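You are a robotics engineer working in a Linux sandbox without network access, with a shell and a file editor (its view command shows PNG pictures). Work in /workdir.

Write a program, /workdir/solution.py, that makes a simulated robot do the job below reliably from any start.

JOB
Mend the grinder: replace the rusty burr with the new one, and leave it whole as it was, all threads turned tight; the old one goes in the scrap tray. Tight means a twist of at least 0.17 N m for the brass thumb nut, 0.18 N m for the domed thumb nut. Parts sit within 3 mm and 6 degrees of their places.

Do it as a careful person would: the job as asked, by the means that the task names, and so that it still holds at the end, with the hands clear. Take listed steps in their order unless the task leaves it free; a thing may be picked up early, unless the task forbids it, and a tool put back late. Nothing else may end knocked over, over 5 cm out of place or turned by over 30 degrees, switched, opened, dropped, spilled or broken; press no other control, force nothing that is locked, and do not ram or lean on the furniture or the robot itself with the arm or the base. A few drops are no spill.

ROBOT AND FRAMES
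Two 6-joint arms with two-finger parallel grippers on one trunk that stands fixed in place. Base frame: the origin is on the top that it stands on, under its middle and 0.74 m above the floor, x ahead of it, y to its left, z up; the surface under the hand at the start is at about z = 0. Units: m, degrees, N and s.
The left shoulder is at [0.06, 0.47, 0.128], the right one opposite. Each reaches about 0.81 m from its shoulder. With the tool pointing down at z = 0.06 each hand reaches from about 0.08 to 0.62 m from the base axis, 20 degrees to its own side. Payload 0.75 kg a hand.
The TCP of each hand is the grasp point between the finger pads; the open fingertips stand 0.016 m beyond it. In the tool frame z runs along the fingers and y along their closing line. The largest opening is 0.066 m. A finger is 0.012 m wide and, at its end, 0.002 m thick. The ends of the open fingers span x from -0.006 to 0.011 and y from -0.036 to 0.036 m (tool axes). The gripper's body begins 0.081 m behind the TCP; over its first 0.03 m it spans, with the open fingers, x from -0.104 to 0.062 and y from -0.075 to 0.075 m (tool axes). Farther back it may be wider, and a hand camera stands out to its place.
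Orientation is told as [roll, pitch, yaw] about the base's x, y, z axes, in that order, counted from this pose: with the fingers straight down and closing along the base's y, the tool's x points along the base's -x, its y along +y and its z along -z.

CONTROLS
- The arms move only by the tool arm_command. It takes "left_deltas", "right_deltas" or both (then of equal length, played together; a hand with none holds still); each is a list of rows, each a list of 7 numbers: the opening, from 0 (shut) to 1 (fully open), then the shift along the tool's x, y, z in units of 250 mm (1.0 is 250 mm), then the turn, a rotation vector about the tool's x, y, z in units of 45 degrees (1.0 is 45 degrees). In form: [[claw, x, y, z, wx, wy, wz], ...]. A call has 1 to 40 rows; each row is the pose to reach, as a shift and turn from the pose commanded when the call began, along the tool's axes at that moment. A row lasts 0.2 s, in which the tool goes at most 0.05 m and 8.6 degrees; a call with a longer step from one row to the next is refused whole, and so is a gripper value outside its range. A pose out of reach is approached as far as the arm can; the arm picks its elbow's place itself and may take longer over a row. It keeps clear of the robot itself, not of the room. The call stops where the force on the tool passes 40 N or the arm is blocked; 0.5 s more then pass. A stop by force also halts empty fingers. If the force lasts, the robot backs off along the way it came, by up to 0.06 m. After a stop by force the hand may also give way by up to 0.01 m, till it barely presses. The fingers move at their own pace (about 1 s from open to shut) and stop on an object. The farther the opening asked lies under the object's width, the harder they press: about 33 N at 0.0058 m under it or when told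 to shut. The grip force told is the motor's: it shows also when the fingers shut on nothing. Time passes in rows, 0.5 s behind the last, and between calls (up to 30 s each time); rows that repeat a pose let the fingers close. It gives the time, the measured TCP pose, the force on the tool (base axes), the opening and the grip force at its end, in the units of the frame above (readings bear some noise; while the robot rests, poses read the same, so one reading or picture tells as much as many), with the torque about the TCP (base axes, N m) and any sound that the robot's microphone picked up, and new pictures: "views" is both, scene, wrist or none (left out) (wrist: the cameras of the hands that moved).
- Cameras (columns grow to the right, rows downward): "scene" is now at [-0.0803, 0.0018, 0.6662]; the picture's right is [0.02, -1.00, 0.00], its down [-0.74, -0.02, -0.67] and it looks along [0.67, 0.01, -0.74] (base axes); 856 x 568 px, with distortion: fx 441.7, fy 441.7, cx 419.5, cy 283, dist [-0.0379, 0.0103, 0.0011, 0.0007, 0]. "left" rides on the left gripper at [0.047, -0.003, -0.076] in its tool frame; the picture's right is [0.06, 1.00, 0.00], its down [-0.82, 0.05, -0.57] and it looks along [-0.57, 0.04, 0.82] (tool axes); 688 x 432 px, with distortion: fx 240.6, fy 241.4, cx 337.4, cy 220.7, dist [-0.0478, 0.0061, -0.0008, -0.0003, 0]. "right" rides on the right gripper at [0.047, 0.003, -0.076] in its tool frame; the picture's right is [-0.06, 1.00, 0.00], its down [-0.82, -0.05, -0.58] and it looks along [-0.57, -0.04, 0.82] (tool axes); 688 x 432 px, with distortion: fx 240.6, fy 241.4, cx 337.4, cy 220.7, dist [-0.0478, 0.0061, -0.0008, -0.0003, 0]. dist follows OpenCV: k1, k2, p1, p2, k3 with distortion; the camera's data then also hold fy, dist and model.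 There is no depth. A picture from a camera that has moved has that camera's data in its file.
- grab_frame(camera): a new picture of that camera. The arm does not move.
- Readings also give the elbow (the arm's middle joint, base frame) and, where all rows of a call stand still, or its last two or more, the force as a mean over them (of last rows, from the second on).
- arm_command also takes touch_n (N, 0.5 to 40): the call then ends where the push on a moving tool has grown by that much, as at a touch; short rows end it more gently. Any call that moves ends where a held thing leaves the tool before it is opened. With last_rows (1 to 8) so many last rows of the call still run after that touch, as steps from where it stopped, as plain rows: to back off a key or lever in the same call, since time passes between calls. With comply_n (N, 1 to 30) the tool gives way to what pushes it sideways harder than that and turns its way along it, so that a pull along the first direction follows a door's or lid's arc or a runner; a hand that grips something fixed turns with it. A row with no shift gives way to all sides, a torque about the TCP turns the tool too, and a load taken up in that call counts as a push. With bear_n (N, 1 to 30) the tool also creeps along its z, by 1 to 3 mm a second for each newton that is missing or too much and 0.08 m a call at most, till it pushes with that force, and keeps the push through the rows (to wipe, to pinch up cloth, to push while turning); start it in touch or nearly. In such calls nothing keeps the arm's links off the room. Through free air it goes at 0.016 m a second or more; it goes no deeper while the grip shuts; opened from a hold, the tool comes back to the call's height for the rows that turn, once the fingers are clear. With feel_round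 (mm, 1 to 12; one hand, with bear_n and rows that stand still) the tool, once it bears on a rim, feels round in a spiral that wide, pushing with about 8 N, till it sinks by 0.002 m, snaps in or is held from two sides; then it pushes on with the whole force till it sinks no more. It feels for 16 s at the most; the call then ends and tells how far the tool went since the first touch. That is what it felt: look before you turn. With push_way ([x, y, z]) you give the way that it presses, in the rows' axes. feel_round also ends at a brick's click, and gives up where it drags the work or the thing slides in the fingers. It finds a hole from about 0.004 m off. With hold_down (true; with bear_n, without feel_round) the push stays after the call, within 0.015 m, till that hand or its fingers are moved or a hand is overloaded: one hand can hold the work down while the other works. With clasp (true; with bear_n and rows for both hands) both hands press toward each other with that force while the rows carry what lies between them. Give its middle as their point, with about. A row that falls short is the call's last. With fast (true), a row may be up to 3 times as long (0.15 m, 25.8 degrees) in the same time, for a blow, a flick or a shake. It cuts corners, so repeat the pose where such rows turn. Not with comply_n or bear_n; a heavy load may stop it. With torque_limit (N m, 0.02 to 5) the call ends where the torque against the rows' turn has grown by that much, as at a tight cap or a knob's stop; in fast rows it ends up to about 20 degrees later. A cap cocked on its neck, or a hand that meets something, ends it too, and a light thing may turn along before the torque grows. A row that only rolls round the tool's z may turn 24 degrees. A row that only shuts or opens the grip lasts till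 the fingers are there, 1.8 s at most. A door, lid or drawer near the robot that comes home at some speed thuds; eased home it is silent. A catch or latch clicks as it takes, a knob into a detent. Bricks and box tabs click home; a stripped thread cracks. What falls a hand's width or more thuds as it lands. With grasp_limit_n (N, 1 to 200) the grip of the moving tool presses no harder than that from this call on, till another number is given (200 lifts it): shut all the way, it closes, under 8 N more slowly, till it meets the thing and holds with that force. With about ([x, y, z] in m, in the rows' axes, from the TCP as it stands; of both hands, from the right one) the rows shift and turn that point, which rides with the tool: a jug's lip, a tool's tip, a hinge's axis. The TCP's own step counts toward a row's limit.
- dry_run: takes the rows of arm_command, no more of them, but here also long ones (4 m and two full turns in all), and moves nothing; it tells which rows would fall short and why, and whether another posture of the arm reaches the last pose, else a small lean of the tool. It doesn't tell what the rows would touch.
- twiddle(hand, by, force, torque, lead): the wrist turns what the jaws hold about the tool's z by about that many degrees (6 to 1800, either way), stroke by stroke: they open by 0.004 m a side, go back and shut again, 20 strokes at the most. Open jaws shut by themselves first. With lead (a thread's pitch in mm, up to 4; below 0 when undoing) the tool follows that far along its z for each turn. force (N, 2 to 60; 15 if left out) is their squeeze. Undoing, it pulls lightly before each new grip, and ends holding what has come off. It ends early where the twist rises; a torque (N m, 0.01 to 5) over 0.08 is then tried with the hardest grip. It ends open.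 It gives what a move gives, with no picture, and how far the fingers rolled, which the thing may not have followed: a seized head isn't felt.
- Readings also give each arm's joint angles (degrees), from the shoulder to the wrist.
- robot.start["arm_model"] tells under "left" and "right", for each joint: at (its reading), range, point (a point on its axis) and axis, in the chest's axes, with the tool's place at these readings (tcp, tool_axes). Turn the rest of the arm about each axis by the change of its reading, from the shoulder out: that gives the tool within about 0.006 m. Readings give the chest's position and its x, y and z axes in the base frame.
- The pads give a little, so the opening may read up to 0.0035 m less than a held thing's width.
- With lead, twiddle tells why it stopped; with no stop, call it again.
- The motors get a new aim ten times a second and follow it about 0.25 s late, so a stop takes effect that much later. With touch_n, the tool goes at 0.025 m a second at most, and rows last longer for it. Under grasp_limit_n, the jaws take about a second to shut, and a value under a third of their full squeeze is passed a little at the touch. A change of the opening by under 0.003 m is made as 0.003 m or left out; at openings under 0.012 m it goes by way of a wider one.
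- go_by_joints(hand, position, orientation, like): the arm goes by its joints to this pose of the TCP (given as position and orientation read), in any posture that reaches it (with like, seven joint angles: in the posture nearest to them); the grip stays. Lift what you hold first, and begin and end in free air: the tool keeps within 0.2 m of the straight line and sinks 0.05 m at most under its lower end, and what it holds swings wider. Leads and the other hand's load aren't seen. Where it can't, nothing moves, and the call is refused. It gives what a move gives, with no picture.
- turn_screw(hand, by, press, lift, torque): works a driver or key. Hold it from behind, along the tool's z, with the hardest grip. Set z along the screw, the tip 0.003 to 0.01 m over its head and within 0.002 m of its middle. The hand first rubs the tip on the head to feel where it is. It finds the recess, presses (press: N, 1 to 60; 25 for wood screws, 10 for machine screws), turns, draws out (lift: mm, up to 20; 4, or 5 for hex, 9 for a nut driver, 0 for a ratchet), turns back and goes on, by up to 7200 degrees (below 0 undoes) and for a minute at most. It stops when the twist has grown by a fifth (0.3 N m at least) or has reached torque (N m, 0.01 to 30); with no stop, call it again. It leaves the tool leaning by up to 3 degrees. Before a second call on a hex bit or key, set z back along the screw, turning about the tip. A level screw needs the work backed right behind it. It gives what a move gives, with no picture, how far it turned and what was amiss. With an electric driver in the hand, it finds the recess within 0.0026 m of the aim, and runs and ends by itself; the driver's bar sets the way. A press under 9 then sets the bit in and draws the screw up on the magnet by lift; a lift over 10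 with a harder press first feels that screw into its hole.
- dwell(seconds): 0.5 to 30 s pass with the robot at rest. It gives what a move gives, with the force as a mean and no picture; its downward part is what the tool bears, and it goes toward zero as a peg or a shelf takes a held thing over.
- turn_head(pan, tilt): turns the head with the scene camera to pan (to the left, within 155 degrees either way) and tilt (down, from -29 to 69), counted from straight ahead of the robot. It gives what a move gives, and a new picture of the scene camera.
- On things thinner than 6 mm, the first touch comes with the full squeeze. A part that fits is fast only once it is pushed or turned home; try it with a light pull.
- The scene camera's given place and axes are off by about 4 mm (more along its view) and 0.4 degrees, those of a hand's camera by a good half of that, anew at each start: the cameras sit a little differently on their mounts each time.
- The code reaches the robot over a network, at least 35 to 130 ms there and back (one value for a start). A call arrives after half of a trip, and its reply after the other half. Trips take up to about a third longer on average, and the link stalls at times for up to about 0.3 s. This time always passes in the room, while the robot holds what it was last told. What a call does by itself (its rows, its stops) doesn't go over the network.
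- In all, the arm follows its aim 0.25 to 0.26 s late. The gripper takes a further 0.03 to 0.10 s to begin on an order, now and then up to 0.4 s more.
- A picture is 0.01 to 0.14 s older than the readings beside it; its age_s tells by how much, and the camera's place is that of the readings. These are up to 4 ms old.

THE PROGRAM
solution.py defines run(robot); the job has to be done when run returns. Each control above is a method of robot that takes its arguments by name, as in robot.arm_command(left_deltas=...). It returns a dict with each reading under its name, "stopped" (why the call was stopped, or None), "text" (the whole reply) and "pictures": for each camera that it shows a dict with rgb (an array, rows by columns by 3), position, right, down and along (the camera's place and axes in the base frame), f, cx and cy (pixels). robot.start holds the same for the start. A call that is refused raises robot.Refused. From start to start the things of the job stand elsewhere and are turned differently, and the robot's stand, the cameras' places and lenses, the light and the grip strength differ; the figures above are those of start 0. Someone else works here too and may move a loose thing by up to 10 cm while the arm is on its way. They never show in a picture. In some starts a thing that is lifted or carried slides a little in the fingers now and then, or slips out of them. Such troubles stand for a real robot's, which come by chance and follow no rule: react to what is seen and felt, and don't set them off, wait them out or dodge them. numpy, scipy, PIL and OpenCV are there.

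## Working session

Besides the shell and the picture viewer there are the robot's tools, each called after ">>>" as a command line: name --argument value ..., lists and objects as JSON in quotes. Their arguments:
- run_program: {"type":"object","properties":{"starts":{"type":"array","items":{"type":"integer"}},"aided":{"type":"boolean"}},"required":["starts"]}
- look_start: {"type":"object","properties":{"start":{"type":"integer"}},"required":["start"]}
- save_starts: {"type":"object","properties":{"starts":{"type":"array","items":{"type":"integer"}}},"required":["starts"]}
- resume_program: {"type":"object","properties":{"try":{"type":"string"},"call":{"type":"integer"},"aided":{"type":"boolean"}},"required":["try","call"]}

Start 0 reads:
t: 0.0
left_position: [0.2814, 0.2143, 0.3094]
left_orientation: [0.6, 0.5, -0.2]
left_wrist_force: [-0.5, 0.4, 0.0]
left_ft_torque: [-0.05, 0.0, 0.0]
left_grip_width: 0.066
left_grip_force: 0.0
left_joint angles: [49.1, -1.5, 0.0, 76.0, 0.0, 106.3, 48.9]
left_elbow: [0.0941, 0.4312, 0.429]
right_position: [0.3005, -0.4702, 0.3244]
right_orientation: [-0.1, 0.8, 0.2]
right_wrist_force: [0.3, -0.2, 0.5]
right_ft_torque: [0.01, 0.04, 0.0]
right_grip_width: 0.066
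right_grip_force: 0.1
right_joint angles: [0.1, -19.1, 0.0, 91.0, -0.2, 108.9, -0.2]
right_elbow: [0.018, -0.4699, 0.431]
chest position: [-0.0001, 0.0, 0.1278]
chest axes: [[1.0, 0.0, 0.0], [0.0, 1.0, 0.0], [0.0, 0.0, 1.0]]
head pan, tilt: [1.3, 47.8]
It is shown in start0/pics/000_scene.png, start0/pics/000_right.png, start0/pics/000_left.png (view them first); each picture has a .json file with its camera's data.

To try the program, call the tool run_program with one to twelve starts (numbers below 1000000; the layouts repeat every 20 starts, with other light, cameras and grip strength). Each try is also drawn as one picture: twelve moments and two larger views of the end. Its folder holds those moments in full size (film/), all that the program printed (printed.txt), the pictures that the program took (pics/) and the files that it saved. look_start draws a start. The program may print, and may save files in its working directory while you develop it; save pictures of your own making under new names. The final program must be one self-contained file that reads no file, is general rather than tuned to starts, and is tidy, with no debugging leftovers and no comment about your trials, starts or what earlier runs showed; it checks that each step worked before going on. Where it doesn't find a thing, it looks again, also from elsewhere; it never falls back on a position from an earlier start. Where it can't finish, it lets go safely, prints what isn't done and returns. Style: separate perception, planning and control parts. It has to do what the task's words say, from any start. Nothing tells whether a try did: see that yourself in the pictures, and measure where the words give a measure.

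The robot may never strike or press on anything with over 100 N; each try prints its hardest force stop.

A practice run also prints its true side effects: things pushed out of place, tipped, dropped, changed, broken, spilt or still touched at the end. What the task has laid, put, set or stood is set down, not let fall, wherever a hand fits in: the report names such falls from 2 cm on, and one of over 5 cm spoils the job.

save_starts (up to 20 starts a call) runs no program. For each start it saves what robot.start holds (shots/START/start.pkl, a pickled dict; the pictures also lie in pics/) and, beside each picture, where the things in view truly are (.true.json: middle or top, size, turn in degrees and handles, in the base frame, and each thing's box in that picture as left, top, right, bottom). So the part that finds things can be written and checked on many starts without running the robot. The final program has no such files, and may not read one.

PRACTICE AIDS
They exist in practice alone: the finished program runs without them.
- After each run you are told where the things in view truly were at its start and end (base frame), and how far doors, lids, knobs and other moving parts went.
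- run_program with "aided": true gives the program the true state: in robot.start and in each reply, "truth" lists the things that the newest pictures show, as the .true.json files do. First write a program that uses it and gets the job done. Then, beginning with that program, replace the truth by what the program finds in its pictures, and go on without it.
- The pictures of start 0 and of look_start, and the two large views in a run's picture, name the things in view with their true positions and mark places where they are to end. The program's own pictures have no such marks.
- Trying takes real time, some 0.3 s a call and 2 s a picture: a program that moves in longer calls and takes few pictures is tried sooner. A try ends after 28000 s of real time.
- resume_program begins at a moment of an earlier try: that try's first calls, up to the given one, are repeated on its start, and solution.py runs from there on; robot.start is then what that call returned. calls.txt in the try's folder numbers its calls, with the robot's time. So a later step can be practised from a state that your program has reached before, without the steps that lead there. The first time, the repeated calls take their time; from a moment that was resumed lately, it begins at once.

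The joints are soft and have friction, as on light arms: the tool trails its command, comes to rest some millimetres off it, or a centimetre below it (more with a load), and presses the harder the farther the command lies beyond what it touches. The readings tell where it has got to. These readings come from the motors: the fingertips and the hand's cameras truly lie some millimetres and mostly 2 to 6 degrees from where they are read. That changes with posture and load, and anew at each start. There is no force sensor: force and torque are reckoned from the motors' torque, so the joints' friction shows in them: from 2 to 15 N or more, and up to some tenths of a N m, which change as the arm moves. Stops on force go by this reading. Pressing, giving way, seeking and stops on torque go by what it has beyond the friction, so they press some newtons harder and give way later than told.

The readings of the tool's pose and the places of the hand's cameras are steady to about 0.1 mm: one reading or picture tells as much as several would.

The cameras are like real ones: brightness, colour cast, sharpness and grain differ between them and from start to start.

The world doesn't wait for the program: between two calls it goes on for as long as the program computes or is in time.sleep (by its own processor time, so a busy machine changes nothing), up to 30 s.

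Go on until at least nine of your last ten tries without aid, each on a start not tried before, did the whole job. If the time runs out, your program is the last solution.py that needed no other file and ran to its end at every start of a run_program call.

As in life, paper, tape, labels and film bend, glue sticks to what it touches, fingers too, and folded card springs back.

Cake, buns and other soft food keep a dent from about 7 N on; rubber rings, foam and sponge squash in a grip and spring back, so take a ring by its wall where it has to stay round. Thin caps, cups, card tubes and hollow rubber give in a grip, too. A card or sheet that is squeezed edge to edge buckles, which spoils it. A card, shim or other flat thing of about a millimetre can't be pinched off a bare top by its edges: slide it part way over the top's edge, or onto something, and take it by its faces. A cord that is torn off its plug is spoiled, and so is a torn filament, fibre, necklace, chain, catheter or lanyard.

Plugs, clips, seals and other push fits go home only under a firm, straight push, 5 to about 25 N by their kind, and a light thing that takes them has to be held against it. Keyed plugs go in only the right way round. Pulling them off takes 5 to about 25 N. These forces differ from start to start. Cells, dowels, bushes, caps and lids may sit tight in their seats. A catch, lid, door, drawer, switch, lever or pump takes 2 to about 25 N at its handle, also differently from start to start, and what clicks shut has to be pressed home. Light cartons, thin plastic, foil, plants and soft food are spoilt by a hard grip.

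```bash
cd /workdir; ls -la . start0 start0/pics; cat start0/pics/*.json; nproc; python3 -c "import cv2, scipy, numpy; print(cv2.__version__, scipy.__version__, numpy.__version__)"; pip list 2>/dev/null
```

```text
.:
total 16
drwxr-xr-x  4 agent agent 4096 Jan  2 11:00 .
drwxr-xr-x 22 root  root  4096 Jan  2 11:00 ..
drwxr-xr-x  2 agent agent 4096 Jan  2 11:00 pics
drwxr-xr-x  3 agent agent 4096 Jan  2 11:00 start0

start0:
total 12
drwxr-xr-x 3 agent agent 4096 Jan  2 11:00 .
drwxr-xr-x 4 agent agent 4096 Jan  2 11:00 ..
drwxr-xr-x 2 agent agent 4096 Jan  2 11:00 pics

start0/pics:
total 1528
drwxr-xr-x 2 agent agent   4096 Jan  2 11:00 .
drwxr-xr-x 3 agent agent   4096 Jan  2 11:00 ..
-rw-r--r-- 1 agent agent    277 Jan  1  1970 000_left.json
-rw-r--r-- 1 agent agent 449391 Jan  1  1970 000_left.png
-rw-r--r-- 1 agent agent    280 Jan  1  1970 000_right.json
-rw-r--r-- 1 agent agent 390491 Jan  1  1970 000_right.png
-rw-r--r-- 1 agent agent    275 Jan  1  1970 000_scene.json
-rw-r--r-- 1 agent agent 698748 Jan  1  1970 000_scene.png
{"position": [0.2348, 0.2094, 0.3869], "right": [-0.0562, 0.9984, 0.0124], "down": [0.8216, 0.0391, 0.5686], "along": [0.5672, 0.0422, -0.8225], "f": 240.6, "cx": 337.4, "cy": 220.7, "fy": 241.4, "dist": [-0.0478, 0.0061, -0.0008, -0.0003, 0], "model": "radial", "age_s": 0.03}{"position": [0.255, -0.4685, 0.4008], "right": [0.0568, 0.9984, -0.0025], "down": [0.8243, -0.0455, 0.5644], "along": [0.5633, -0.0341, -0.8255], "f": 240.6, "cx": 337.4, "cy": 220.7, "fy": 241.4, "dist": [-0.0478, 0.0061, -0.0008, -0.0003, 0], "model": "radial", "age_s": 0.033}{"position": [-0.0803, 0.0018, 0.6662], "right": [0.0224, -0.9997, 0.0], "down": [-0.7407, -0.0166, -0.6717], "along": [0.6715, 0.015, -0.7408], "f": 441.7, "cx": 419.5, "cy": 283.0, "fy": 441.7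, "dist": [-0.0379, 0.0103, 0.0011, 0.0007, 0], "model": "radial", "age_s": 0.04}2
4.12.0 1.16.1 2.3.5
```

View /workdir/start0/pics/000_scene.png

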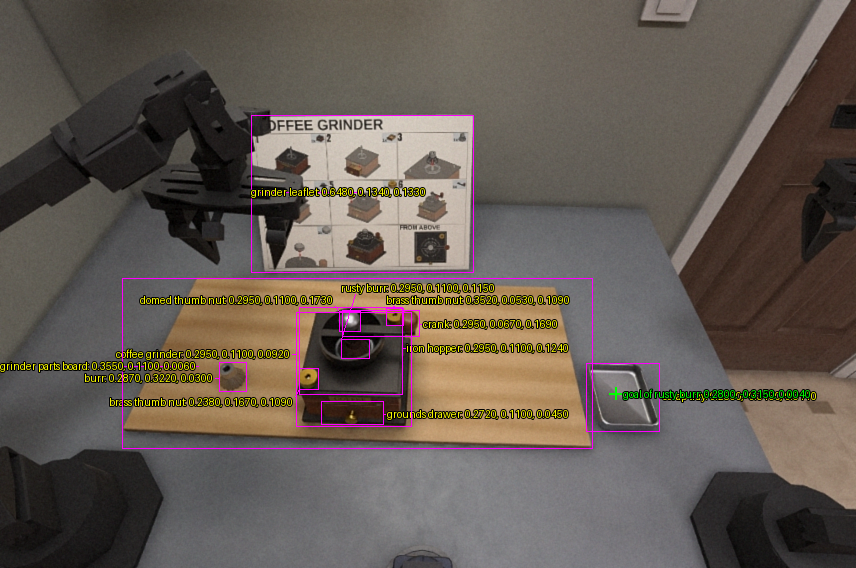

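View /workdir/start0/pics/000_right.png

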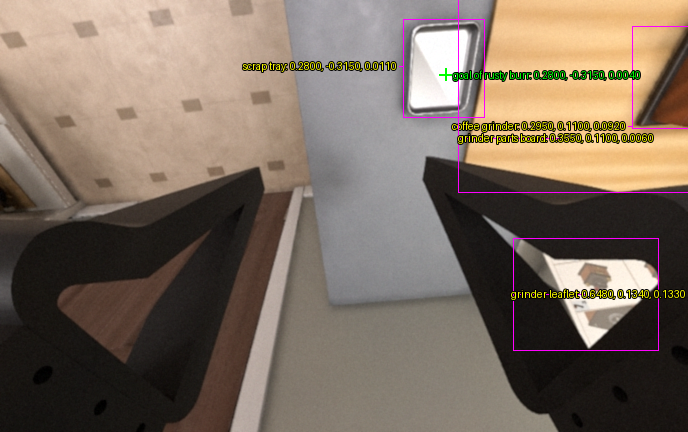

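View /workdir/start0/pics/000_left.png

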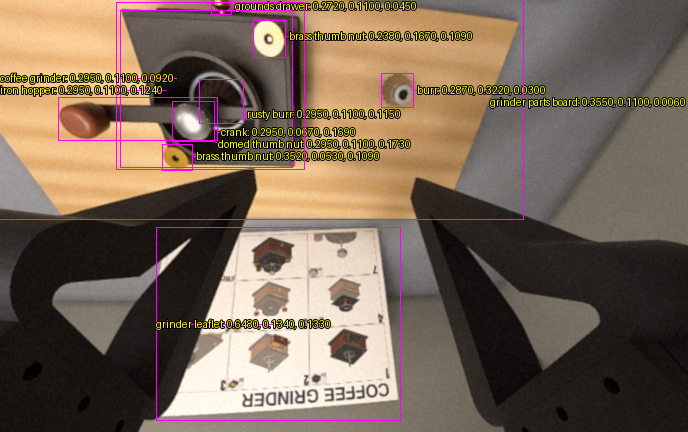

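>>> save_starts --starts '[0,1,2,3,4,5,6,7,8,9,10,11,12,13,14,15,16,17,18,19]'

```text
shots/0: start.pkl, pics/000_scene.true.json, pics/000_right.true.json, pics/000_left.true.json
shots/1: start.pkl, pics/000_scene.true.json, pics/000_right.true.json, pics/000_left.true.json
shots/2: start.pkl, pics/000_scene.true.json, pics/000_right.true.json, pics/000_left.true.json
shots/3: start.pkl, pics/000_scene.true.json, pics/000_right.true.json, pics/000_left.true.json
shots/4: start.pkl, pics/000_scene.true.json, pics/000_right.true.json, pics/000_left.true.json
shots/5: start.pkl, pics/000_scene.true.json, pics/000_right.true.json, pics/000_left.true.json
shots/6: start.pkl, pics/000_scene.true.json, pics/000_right.true.json, pics/000_left.true.json
shots/7: start.pkl, pics/000_scene.true.json, pics/000_right.true.json, pics/000_left.true.json
shots/8: start.pkl, pics/000_scene.true.json, pics/000_right.true.json, pics/000_left.true.json
shots/9: start.pkl, pics/000_scene.true.json, pics/000_right.true.json, pics/000_left.true.json
shots/10: start.pkl, pics/000_scene.true.json, pics/000_right.true.json, pics/000_left.true.json
shots/11: start.pkl, pics/000_scene.true.json, pics/000_right.true.json, pics/000_left.true.json
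shots/12: start.pkl, pics/000_scene.true.json, pics/000_right.true.json, pics/000_left.true.json
shots/13: start.pkl, pics/000_scene.true.json, pics/000_right.true.json, pics/000_left.true.json
shots/14: start.pkl, pics/000_scene.true.json, pics/000_right.true.json, pics/000_left.true.json
shots/15: start.pkl, pics/000_scene.true.json, pics/000_right.true.json, pics/000_left.true.json
shots/16: start.pkl, pics/000_scene.true.json, pics/000_right.true.json, pics/000_left.true.json
shots/17: start.pkl, pics/000_scene.true.json, pics/000_right.true.json, pics/000_left.true.json
shots/18: start.pkl, pics/000_scene.true.json, pics/000_right.true.json, pics/000_left.true.json
shots/19: start.pkl, pics/000_scene.true.json, pics/000_right.true.json, pics/000_left.true.json
```

```bash
cd /workdir; ls -la . shots shots/0 shots/0/pics; cat shots/0/pics/000_scene.true.json
```

```text
.:
total 20
drwxr-xr-x  5 agent agent 4096 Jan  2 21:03 .
drwxr-xr-x 22 root  root  4096 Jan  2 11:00 ..
drwxr-xr-x  2 agent agent 4096 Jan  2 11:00 pics
drwxr-xr-x 22 agent agent 4096 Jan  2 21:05 shots
drwxr-xr-x  3 agent agent 4096 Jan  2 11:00 start0

shots:
total 88
drwxr-xr-x 22 agent agent 4096 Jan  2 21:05 .
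drwxr-xr-x  5 agent agent 4096 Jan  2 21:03 ..
drwxr-xr-x  3 agent agent 4096 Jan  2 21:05 0
drwxr-xr-x  3 agent agent 4096 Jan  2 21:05 1
drwxr-xr-x  3 agent agent 4096 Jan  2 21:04 10
drwxr-xr-x  3 agent agent 4096 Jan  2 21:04 11
drwxr-xr-x  3 agent agent 4096 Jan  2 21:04 12
drwxr-xr-x  3 agent agent 4096 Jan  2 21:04 13
drwxr-xr-x  3 agent agent 4096 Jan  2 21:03 14
drwxr-xr-x  3 agent agent 4096 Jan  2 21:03 15
drwxr-xr-x  3 agent agent 4096 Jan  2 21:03 16
drwxr-xr-x  3 agent agent 4096 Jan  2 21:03 17
drwxr-xr-x  3 agent agent 4096 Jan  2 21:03 18
drwxr-xr-x  3 agent agent 4096 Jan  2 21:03 19
drwxr-xr-x  3 agent agent 4096 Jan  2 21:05 2
drwxr-xr-x  3 agent agent 4096 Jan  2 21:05 3
drwxr-xr-x  3 agent agent 4096 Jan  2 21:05 4
drwxr-xr-x  3 agent agent 4096 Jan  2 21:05 5
drwxr-xr-x  3 agent agent 4096 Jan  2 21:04 6
drwxr-xr-x  3 agent agent 4096 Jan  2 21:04 7
drwxr-xr-x  3 agent agent 4096 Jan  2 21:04 8
drwxr-xr-x  3 agent agent 4096 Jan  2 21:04 9

shots/0:
total 3184
drwxr-xr-x  3 agent agent    4096 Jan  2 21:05 .
drwxr-xr-x 22 agent agent    4096 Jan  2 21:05 ..
drwxr-xr-x  2 agent agent    4096 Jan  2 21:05 pics
-rw-r--r--  1 agent agent 3246954 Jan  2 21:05 start.pkl

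shots/0/pics:
total 1584
drwxr-xr-x 2 agent agent   4096 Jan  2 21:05 .
drwxr-xr-x 3 agent agent   4096 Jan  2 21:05 ..
-rw-r--r-- 1 agent agent    277 Jan  1  1970 000_left.json
-rw-r--r-- 1 agent agent 456503 Jan  1  1970 000_left.png
-rw-r--r-- 1 agent agent   2143 Jan  1  1970 000_left.true.json
-rw-r--r-- 1 agent agent    280 Jan  1  1970 000_right.json
-rw-r--r-- 1 agent agent 404192 Jan  1  1970 000_right.png
-rw-r--r-- 1 agent agent   1949 Jan  1  1970 000_right.true.json
-rw-r--r-- 1 agent agent    275 Jan  1  1970 000_scene.json
-rw-r--r-- 1 agent agent 724466 Jan  1  1970 000_scene.png
-rw-r--r-- 1 agent agent   2183 Jan  1  1970 000_scene.true.json
{"time_s": 0.0, "things": [{"name": "grounds drawer", "centre": [0.272, 0.11, 0.045], "size": [0.088, 0.131, 0.04], "yaw": -90.0, "tilt": 0, "foot_top_z": [0.025, 0.065], "box": [321, 401, 383, 424]}, {"name": "burr", "centre": [0.287, 0.322, 0.03], "size": [0.041, 0.041, 0.035], "yaw": -175.0, "tilt": 0, "foot_top_z": [0.012, 0.047], "box": [219, 362, 246, 391]}, {"name": "iron hopper", "centre": [0.295, 0.11, 0.124], "size": [0.138, 0.138, 0.054], "yaw": -90.0, "tilt": 0, "foot_top_z": [0.097, 0.151], "box": [299, 307, 402, 394]}, {"name": "crank", "centre": [0.295, 0.067, 0.169], "size": [0.105, 0.025, 0.036], "yaw": -90.0, "tilt": 0, "foot_top_z": [0.151, 0.187], "box": [342, 310, 419, 336]}, {"name": "brass thumb nut", "centre": [0.238, 0.167, 0.109], "size": [0.024, 0.024, 0.016], "yaw": -90.0, "tilt": 0, "foot_top_z": [0.101, 0.117], "box": [299, 368, 318, 389]}, {"name": "brass thumb nut", "centre": [0.352, 0.053, 0.109], "size": [0.024, 0.024, 0.016], "yaw": -90.0, "tilt": 0, "foot_top_z": [0.101, 0.117], "box": [386, 308, 403, 325]}, {"name": "domed thumb nut", "centre": [0.295, 0.11, 0.173], "size": [0.028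, 0.028, 0.02], "yaw": -90.0, "tilt": 0, "foot_top_z": [0.163, 0.183], "box": [339, 311, 360, 331]}, {"name": "rusty burr", "centre": [0.295, 0.11, 0.115], "size": [0.041, 0.041, 0.035], "yaw": -90.0, "tilt": 0, "foot_top_z": [0.097, 0.132], "box": [341, 339, 369, 358]}, {"name": "scrap", "top": [0.28, -0.315, 0.004], "size": [0.084, 0.104], "yaw": -90.0}, {"name": "coffee grinder", "centre": [0.295, 0.11, 0.092], "size": [0.16, 0.16, 0.16], "yaw": -90.0, "tilt": 0, "foot_top_z": [0.012, 0.172], "box": [296, 312, 411, 426]}, {"name": "grinder parts board", "centre": [0.355, 0.11, 0.006], "size": [0.72, 0.32, 0.012], "yaw": -90.0, "tilt": 0, "foot_top_z": [0.0, 0.012], "box": [122, 278, 592, 448]}, {"name": "scrap tray", "centre": [0.28, -0.315, 0.011], "size": [0.09, 0.11, 0.022], "yaw": -90.0, "tilt": 0, "foot_top_z": [0.0, 0.022], "box": [586, 363, 659, 431]}, {"name": "grinder leaflet", "centre": [0.648, 0.134, 0.133], "size": [0.42, 0.193, 0.265], "yaw": -87.0, "tilt": 0, "foot_top_z": [0.0, 0.265], "box": [251, 115, 473, 272]}]}
```

```bash
cd /workdir; cat > tab.py <<'E'
import json,pickle,sys,glob
for s in range(20):
    T={}
    for c in ['scene','left','right']:
        for t in json.load(open(f'shots/{s}/pics/000_{c}.true.json'))['things']:
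            T[(t['name'],tuple(t.get('centre',t.get('top'))))]=t
    d=pickle.load(open(f'shots/{s}/start.pkl','rb'))
    print('---',s,d['left_position'],d['right_position'],d['head pan, tilt'] if 'head pan, tilt' in d else '', d['pictures']['scene']['position'])
    for k in sorted(T):
        t=T[k]; print('   ',k,t['size'],t['yaw'])
print(d.keys()); print(d['text']); print(d['arm_model'])
E
python3 tab.py | head -120; python3 tab.py | tail -30
python3 - <<'E'
import cv2,numpy as np
ims=[cv2.resize(cv2.imread(f'/workdir/shots/{s}/pics/000_scene.png'),None,fx=.5,fy=.5,interpolation=cv2.INTER_AREA) for s in range(20)]
cv2.imwrite('/workdir/pics/all.png',np.vstack([np.hstack(ims[i*4:i*4+4]) for i in range(5)]))
im=cv2.imread('/workdir/shots/0/pics/000_scene.png')
cv2.imwrite('/workdir/pics/z.png',cv2.resize(im[100:440,200:500],None,fx=4,fy=4,interpolation=cv2.INTER_CUBIC))
E
```

```text
--- 0 [0.2814, 0.2143, 0.3094] [0.3005, -0.4702, 0.3244] [1.3, 47.8] [-0.0803  0.0018  0.6662]
    ('brass thumb nut', (0.238, 0.167, 0.109)) [0.024, 0.024, 0.016] -90.0
    ('brass thumb nut', (0.352, 0.053, 0.109)) [0.024, 0.024, 0.016] -90.0
    ('burr', (0.287, 0.322, 0.03)) [0.041, 0.041, 0.035] -175.0
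    ('coffee grinder', (0.295, 0.11, 0.092)) [0.16, 0.16, 0.16] -90.0
    ('crank', (0.295, 0.067, 0.169)) [0.105, 0.025, 0.036] -90.0
    ('domed thumb nut', (0.295, 0.11, 0.173)) [0.028, 0.028, 0.02] -90.0
    ('grinder leaflet', (0.648, 0.134, 0.133)) [0.42, 0.193, 0.265] -87.0
    ('grinder parts board', (0.355, 0.11, 0.006)) [0.72, 0.32, 0.012] -90.0
    ('grounds drawer', (0.272, 0.11, 0.045)) [0.088, 0.131, 0.04] -90.0
    ('iron hopper', (0.295, 0.11, 0.124)) [0.138, 0.138, 0.054] -90.0
    ('rusty burr', (0.295, 0.11, 0.115)) [0.041, 0.041, 0.035] -90.0
    ('scrap', (0.28, -0.315, 0.004)) [0.084, 0.104] -90.0
    ('scrap tray', (0.28, -0.315, 0.011)) [0.09, 0.11, 0.022] -90.0
--- 1 [0.2733, 0.0924, 0.3081] [0.2916, -0.1988, 0.3088] [-18.4, 61.8] [-0.0981 -0.0206  0.6484]
    ('brass thumb nut', (0.238, 0.067, 0.109)) [0.024, 0.024, 0.016] -90.0
    ('brass thumb nut', (0.352, -0.047, 0.109)) [0.024, 0.024, 0.016] -90.0
    ('burr', (0.348, -0.119, 0.03)) [0.041, 0.041, 0.035] -44.0
    ('coffee grinder', (0.295, 0.01, 0.092)) [0.16, 0.16, 0.16] -90.0
    ('crank', (0.295, -0.033, 0.169)) [0.105, 0.025, 0.036] -90.0
    ('domed thumb nut', (0.295, 0.01, 0.173)) [0.028, 0.028, 0.02] -90.0
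    ('grinder leaflet', (0.672, -0.104, 0.133)) [0.42, 0.193, 0.265] -90.0
    ('grinder parts board', (0.355, 0.01, 0.006)) [0.72, 0.32, 0.012] -90.0
    ('grounds drawer', (0.271, 0.01, 0.045)) [0.088, 0.131, 0.04] -90.0
    ('iron hopper', (0.295, 0.01, 0.124)) [0.138, 0.138, 0.054] -90.0
    ('rusty burr', (0.295, 0.01, 0.115)) [0.041, 0.041, 0.035] -90.0
    ('scrap', (0.28, -0.415, 0.004)) [0.084, 0.104] -90.0
    ('scrap tray', (0.28, -0.415, 0.011)) [0.09, 0.11, 0.022] -90.0
--- 2 [0.273, 0.0934, 0.3087] [0.271, -0.0993, 0.3084] [-21.0, 56.3] [-0.0934 -0.0256  0.6549]
    ('brass thumb nut', (0.238, 0.117, 0.109)) [0.024, 0.024, 0.016] -90.0
    ('brass thumb nut', (0.352, 0.003, 0.109)) [0.024, 0.024, 0.016] -90.0
    ('burr', (0.329, -0.094, 0.03)) [0.041, 0.041, 0.035] -141.0
    ('coffee grinder', (0.295, 0.06, 0.092)) [0.16, 0.16, 0.16] -90.0
    ('crank', (0.295, 0.017, 0.169)) [0.105, 0.025, 0.036] -90.0
    ('domed thumb nut', (0.295, 0.06, 0.173)) [0.028, 0.028, 0.02] -90.0
    ('grinder leaflet', (0.652, 0.102, 0.133)) [0.42, 0.193, 0.265] -96.0
    ('grinder parts board', (0.355, 0.06, 0.006)) [0.72, 0.32, 0.012] -90.0
    ('grounds drawer', (0.272, 0.06, 0.045)) [0.088, 0.131, 0.04] -90.0
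    ('iron hopper', (0.295, 0.06, 0.124)) [0.138, 0.138, 0.054] -90.0
    ('rusty burr', (0.295, 0.06, 0.115)) [0.041, 0.041, 0.035] -90.0
    ('scrap', (0.28, -0.365, 0.004)) [0.084, 0.104] -90.0
    ('scrap tray', (0.28, -0.365, 0.011)) [0.09, 0.11, 0.022] -90.0
--- 3 [0.283, 0.2128, 0.309] [0.3001, -0.4697, 0.3244] [2.7, 50.0] [-0.0823  0.0037  0.6632]
    ('brass thumb nut', (0.238, 0.167, 0.109)) [0.024, 0.024, 0.016] -90.0
    ('brass thumb nut', (0.352, 0.053, 0.109)) [0.024, 0.024, 0.016] -90.0
    ('burr', (0.219, 0.27, 0.03)) [0.041, 0.041, 0.035] 121.0
    ('coffee grinder', (0.295, 0.11, 0.092)) [0.16, 0.16, 0.16] -90.0
    ('crank', (0.295, 0.067, 0.169)) [0.105, 0.025, 0.036] -90.0
    ('domed thumb nut', (0.295, 0.11, 0.173)) [0.028, 0.028, 0.02] -90.0
    ('grinder leaflet', (0.662, 0.121, 0.133)) [0.42, 0.193, 0.265] -90.0
    ('grinder parts board', (0.355, 0.11, 0.006)) [0.72, 0.32, 0.012] -90.0
    ('grounds drawer', (0.271, 0.11, 0.045)) [0.088, 0.131, 0.04] -90.0
    ('iron hopper', (0.295, 0.11, 0.124)) [0.138, 0.138, 0.054] -90.0
    ('rusty burr', (0.295, 0.11, 0.115)) [0.041, 0.041, 0.035] -90.0
    ('scrap', (0.28, -0.315, 0.004)) [0.084, 0.104] -90.0
    ('scrap tray', (0.28, -0.315, 0.011)) [0.09, 0.11, 0.022] -90.0
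--- 4 [0.2664, 0.1115, 0.3081] [0.2671, -0.1095, 0.308] [-3.5, 52.3] [-0.0846 -0.0047  0.6601]
    ('brass thumb nut', (0.238, 0.117, 0.109)) [0.024, 0.024, 0.016] -90.0
    ('brass thumb nut', (0.352, 0.003, 0.109)) [0.024, 0.024, 0.016] -90.0
    ('burr', (0.352, 0.191, 0.03)) [0.041, 0.041, 0.035] -55.0
    ('coffee grinder', (0.295, 0.06, 0.092)) [0.16, 0.16, 0.16] -90.0
    ('crank', (0.295, 0.017, 0.169)) [0.105, 0.025, 0.036] -90.0
    ('domed thumb nut', (0.295, 0.06, 0.173)) [0.028, 0.028, 0.02] -90.0
    ('grinder leaflet', (0.644, 0.061, 0.133)) [0.42, 0.193, 0.265] -92.0
    ('grinder parts board', (0.355, 0.06, 0.006)) [0.72, 0.32, 0.012] -90.0
    ('grounds drawer', (0.271, 0.06, 0.045)) [0.088, 0.131, 0.04] -90.0
    ('iron hopper', (0.295, 0.06, 0.124)) [0.138, 0.138, 0.054] -90.0
    ('rusty burr', (0.295, 0.06, 0.115)) [0.041, 0.041, 0.035] -90.0
    ('scrap', (0.28, -0.365, 0.004)) [0.084, 0.104] -90.0
    ('scrap tray', (0.28, -0.365, 0.011)) [0.09, 0.11, 0.022] -90.0
--- 5 [0.259, 0.1288, 0.3084] [0.2608, -0.1241, 0.308] [-5.8, 56.8] [-0.0875 -0.0074  0.6514]
    ('brass thumb nut', (0.238, 0.117, 0.109)) [0.024, 0.024, 0.016] -90.0
    ('brass thumb nut', (0.352, 0.003, 0.109)) [0.024, 0.024, 0.016] -90.0
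    ('burr', (0.261, 0.228, 0.03)) [0.041, 0.041, 0.035] -107.0
    ('coffee grinder', (0.295, 0.06, 0.092)) [0.16, 0.16, 0.16] -90.0
    ('crank', (0.295, 0.017, 0.169)) [0.105, 0.025, 0.036] -90.0
    ('domed thumb nut', (0.295, 0.06, 0.173)) [0.028, 0.028, 0.02] -90.0
    ('grinder parts board', (0.355, 0.06, 0.006)) [0.72, 0.32, 0.012] -90.0
    ('grounds drawer', (0.271, 0.06, 0.045)) [0.088, 0.131, 0.04] -90.0
    ('iron hopper', (0.295, 0.06, 0.124)) [0.138, 0.138, 0.054] -90.0
    ('rusty burr', (0.295, 0.06, 0.115)) [0.041, 0.041, 0.035] -90.0
    ('scrap', (0.28, -0.365, 0.004)) [0.084, 0.104] -90.0
    ('scrap tray', (0.28, -0.365, 0.011)) [0.09, 0.11, 0.022] -90.0
--- 6 [0.3007, 0.4707, 0.3249] [0.3027, -0.2891, 0.3097] [-26.5, 59.8] [-0.0996 -0.0301  0.6508]
    ('brass thumb nut', (0.238, 0.017, 0.109)) [0.024, 0.024, 0.016] -90.0
    ('brass thumb nut', (0.352, -0.097, 0.109)) [0.024, 0.024, 0.016] -90.0
    ('burr', (0.3, 0.172, 0.03)) [0.041, 0.041, 0.035] -88.0
    ('coffee grinder', (0.295, -0.04, 0.092)) [0.16, 0.16, 0.16] -90.0
    ('crank', (0.295, -0.083, 0.169)) [0.105, 0.025, 0.036] -90.0
    ('domed thumb nut', (0.295, -0.04, 0.173)) [0.028, 0.028, 0.02] -90.0
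    ('grinder parts board', (0.355, -0.04, 0.006)) [0.72, 0.32, 0.012] -90.0
    ('grounds drawer', (0.272, -0.04, 0.045)) [0.088, 0.131, 0.04] -90.0
    ('iron hopper', (0.295, -0.04, 0.124)) [0.138, 0.138, 0.054] -90.0
    ('rusty burr', (0.295, -0.04, 0.115)) [0.041, 0.041, 0.035] -90.0
    ('scrap', (0.28, -0.465, 0.004)) [0.084, 0.104] -90.0
    ('scrap tray', (0.28, -0.465, 0.011)) [0.09, 0.11, 0.022] -90.0
--- 7 [0.2599, 0.1272, 0.3092] [0.2587, -0.1265, 0.3086] [-4.8, 56.4] [-0.0889 -0.006   0.6549]
    ('brass thumb nut', (0.238, 0.117, 0.109)) [0.024, 0.024, 0.016] -90.0
    ('brass thumb nut', (0.352, 0.003, 0.109)) [0.024, 0.024, 0.016] -90.0
    ('burr', (0.297, 0.22, 0.03)) [0.041, 0.041, 0.035] 137.0
    ('coffee grinder', (0.295, 0.06, 0.092)) [0.16, 0.16, 0.16] -90.0
    ('crank', (0.295, 0.017, 0.169)) [0.105, 0.025, 0.036] -90.0
    ('domed thumb nut', (0.295, 0.06, 0.173)) [0.028, 0.028, 0.02] -90.0
    ('grinder parts board', (0.355, 0.06, 0.006)) [0.72, 0.32, 0.012] -90.0
    ('grounds drawer', (0.271, 0.06, 0.045)) [0.088, 0.131, 0.04] -90.0
    ('iron hopper', (0.295, 0.06, 0.124)) [0.138, 0.138, 0.054] -90.0
    ('rusty burr', (0.295, 0.06, 0.115)) [0.041, 0.041, 0.035] -90.0
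    ('scrap', (0.28, -0.365, 0.004)) [0.084, 0.104] -90.0
    ('scrap tray', (0.28, -0.365, 0.011)) [0.09, 0.11, 0.022] -90.0
--- 8 [0.2997, 0.188, 0.309] [0.3004, -0.4704, 0.3242] [0.0, 60.8] [-0.0936 -0.      0.6496]
    ('brass thumb nut', (0.238, 0.167, 0.109)) [0.024, 0.024, 0.016] -90.0
    ('brass thumb nut', (0.352, 0.053, 0.109)) [0.024, 0.024, 0.016] -90.0
    ('burr', (0.222, 0.313, 0.03)) [0.041, 0.041, 0.035] -9.0
    ('coffee grinder', (0.295, 0.11, 0.092)) [0.16, 0.16, 0.16] -90.0
    ('crank', (0.295, 0.067, 0.169)) [0.105, 0.025, 0.036] -90.0
    ('domed thumb nut', (0.295, 0.11, 0.173)) [0.028, 0.028, 0.02] -90.0
    ('grinder leaflet', (0.667, 0.065, 0.133)) [0.42, 0.193, 0.265] -88.0
    ('grinder parts board', (0.355, 0.11, 0.006)) [0.72, 0.32, 0.012] -90.0
    ('grounds drawer', (0.271, 0.11, 0.045)) [0.088, 0.131, 0.04] -90.0
    ('iron hopper', (0.295, 0.11, 0.124)) [0.138, 0.138, 0.054] -90.0
    ('domed thumb nut', (0.295, 0.06, 0.173)) [0.028, 0.028, 0.02] -90.0
    ('grinder leaflet', (0.644, 0.115, 0.133)) [0.42, 0.193, 0.265] -89.0
    ('grinder parts board', (0.355, 0.06, 0.006)) [0.72, 0.32, 0.012] -90.0
    ('grounds drawer', (0.271, 0.06, 0.045)) [0.088, 0.131, 0.04] -90.0
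    ('iron hopper', (0.295, 0.06, 0.124)) [0.138, 0.138, 0.054] -90.0
    ('rusty burr', (0.295, 0.06, 0.115)) [0.041, 0.041, 0.035] -90.0
    ('scrap', (0.28, -0.365, 0.004)) [0.084, 0.104] -90.0
    ('scrap tray', (0.28, -0.365, 0.011)) [0.09, 0.11, 0.022] -90.0
dict_keys(['stopped', 'text', 't', 'left_position', 'left_orientation', 'left_wrist_force', 'left_ft_torque', 'left_grip_width', 'left_grip_force', 'left_joint angles', 'left_elbow', 'right_position', 'right_orientation', 'right_wrist_force', 'right_ft_torque', 'right_grip_width', 'right_grip_force', 'right_joint angles', 'right_elbow', 'chest position', 'chest axes', 'head pan, tilt', 'pictures', 'arm_model'])
t: 0.0
left_position: [0.2552, 0.136, 0.3085]
left_orientation: [0.8, 0.4, -0.2]
left_wrist_force: [-0.1, 0.0, -0.2]
left_ft_torque: [0.02, 0.02, 0.01]
left_grip_width: 0.066
left_grip_force: 0.1
left_joint angles: [59.7, 8.8, 0.0, 63.1, 0.0, 109.0, 59.5]
left_elbow: [0.113, 0.379, 0.415]
right_position: [0.2592, -0.1261, 0.3085]
right_orientation: [-0.8, 0.4, 0.3]
right_wrist_force: [-0.8, -0.2, 0.2]
right_ft_torque: [-0.01, -0.03, -0.03]
right_grip_width: 0.066
right_grip_force: 0.0
right_joint angles: [59.9, 11.2, 0.0, 59.8, 0.0, 109.9, 59.6]
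right_elbow: [0.1191, -0.3689, 0.4109]
chest position: [0.0002, -0.0002, 0.1279]
chest axes: [[1.0, 0.0, 0.0], [0.0, 1.0, 0.0], [0.0, 0.0, 1.0]]
head pan, tilt: [-14.9, 67.9]
{'left': {'at': [59.7, 8.84, 0.01, 63.09, -0.01, 109.01, 59.5], 'range': [[-175.0, 175.0], [-104.0, 70.0], [0.0, 0.0], [2.0, 178.0], [-175.0, 175.0], [-105.0, 126.0], [-175.0, 175.0]], 'point': [[0.06, 0.47, -0.048], [0.06, 0.47, 0.0], [0.06, 0.47, 0.0], [0.1129, 0.3794, 0.2873], [0.2089, 0.2152, 0.3493], [0.2568, 0.1331, 0.3804], [0.256, 0.1346, 0.2756]], 'axis': [[0.0, 0.0, -1.0], [0.8634, 0.5045, 0.0], [0.0, 0.0, 0.0], [0.8634, 0.5045, 0.0], [-0.4796, 0.8208, -0.3101], [0.8634, 0.5046, 0.0002], [0.0081, -0.0142, 0.9999]], 'slides': [False, False, False, False, False, False, False], 'tcp': [0.2553, 0.136, 0.1806], 'tool_axes': [[-1.0, 0.0026, 0.0074], [0.0027, 0.9999, 0.0142], [-0.0073, 0.0142, -0.9999]]}, 'right': {'at': [59.93, 11.23, 0.0, 59.8, -0.04, 109.89, 59.6], 'range': [[-175.0, 175.0], [-104.0, 70.0], [0.0, 0.0], [2.0, 178.0], [-175.0, 175.0], [-105.0, 126.0], [-175.0, 175.0]], 'point': [[0.06, -0.47, -0.048], [0.06, -0.47, 0.0], [0.06, -0.47, 0.0], [0.1185, -0.3689, 0.2827], [0.2133, -0.2052, 0.3477], [0.2607, -0.1234, 0.3802], [0.2599, -0.1248, 0.2755]], 'axis': [[0.0, 0.0, 1.0], [-0.8655, 0.501, 0.0], [0.0, 0.0, 0.0], [-0.8655, 0.501, 0.0], [0.4738, 0.8184, 0.3251], [-0.8653, 0.5012, -0.0007], [-0.0075, -0.0142, -0.9999]], 'slides': [False, False, False, False, False, False, False], 'tcp': [0.2592, -0.1262, 0.1805], 'tool_axes': [[-1.0, -0.0048, 0.0067], [-0.0049, 0.9999, -0.0142], [-0.0067, -0.0142, -0.9999]]}}
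```

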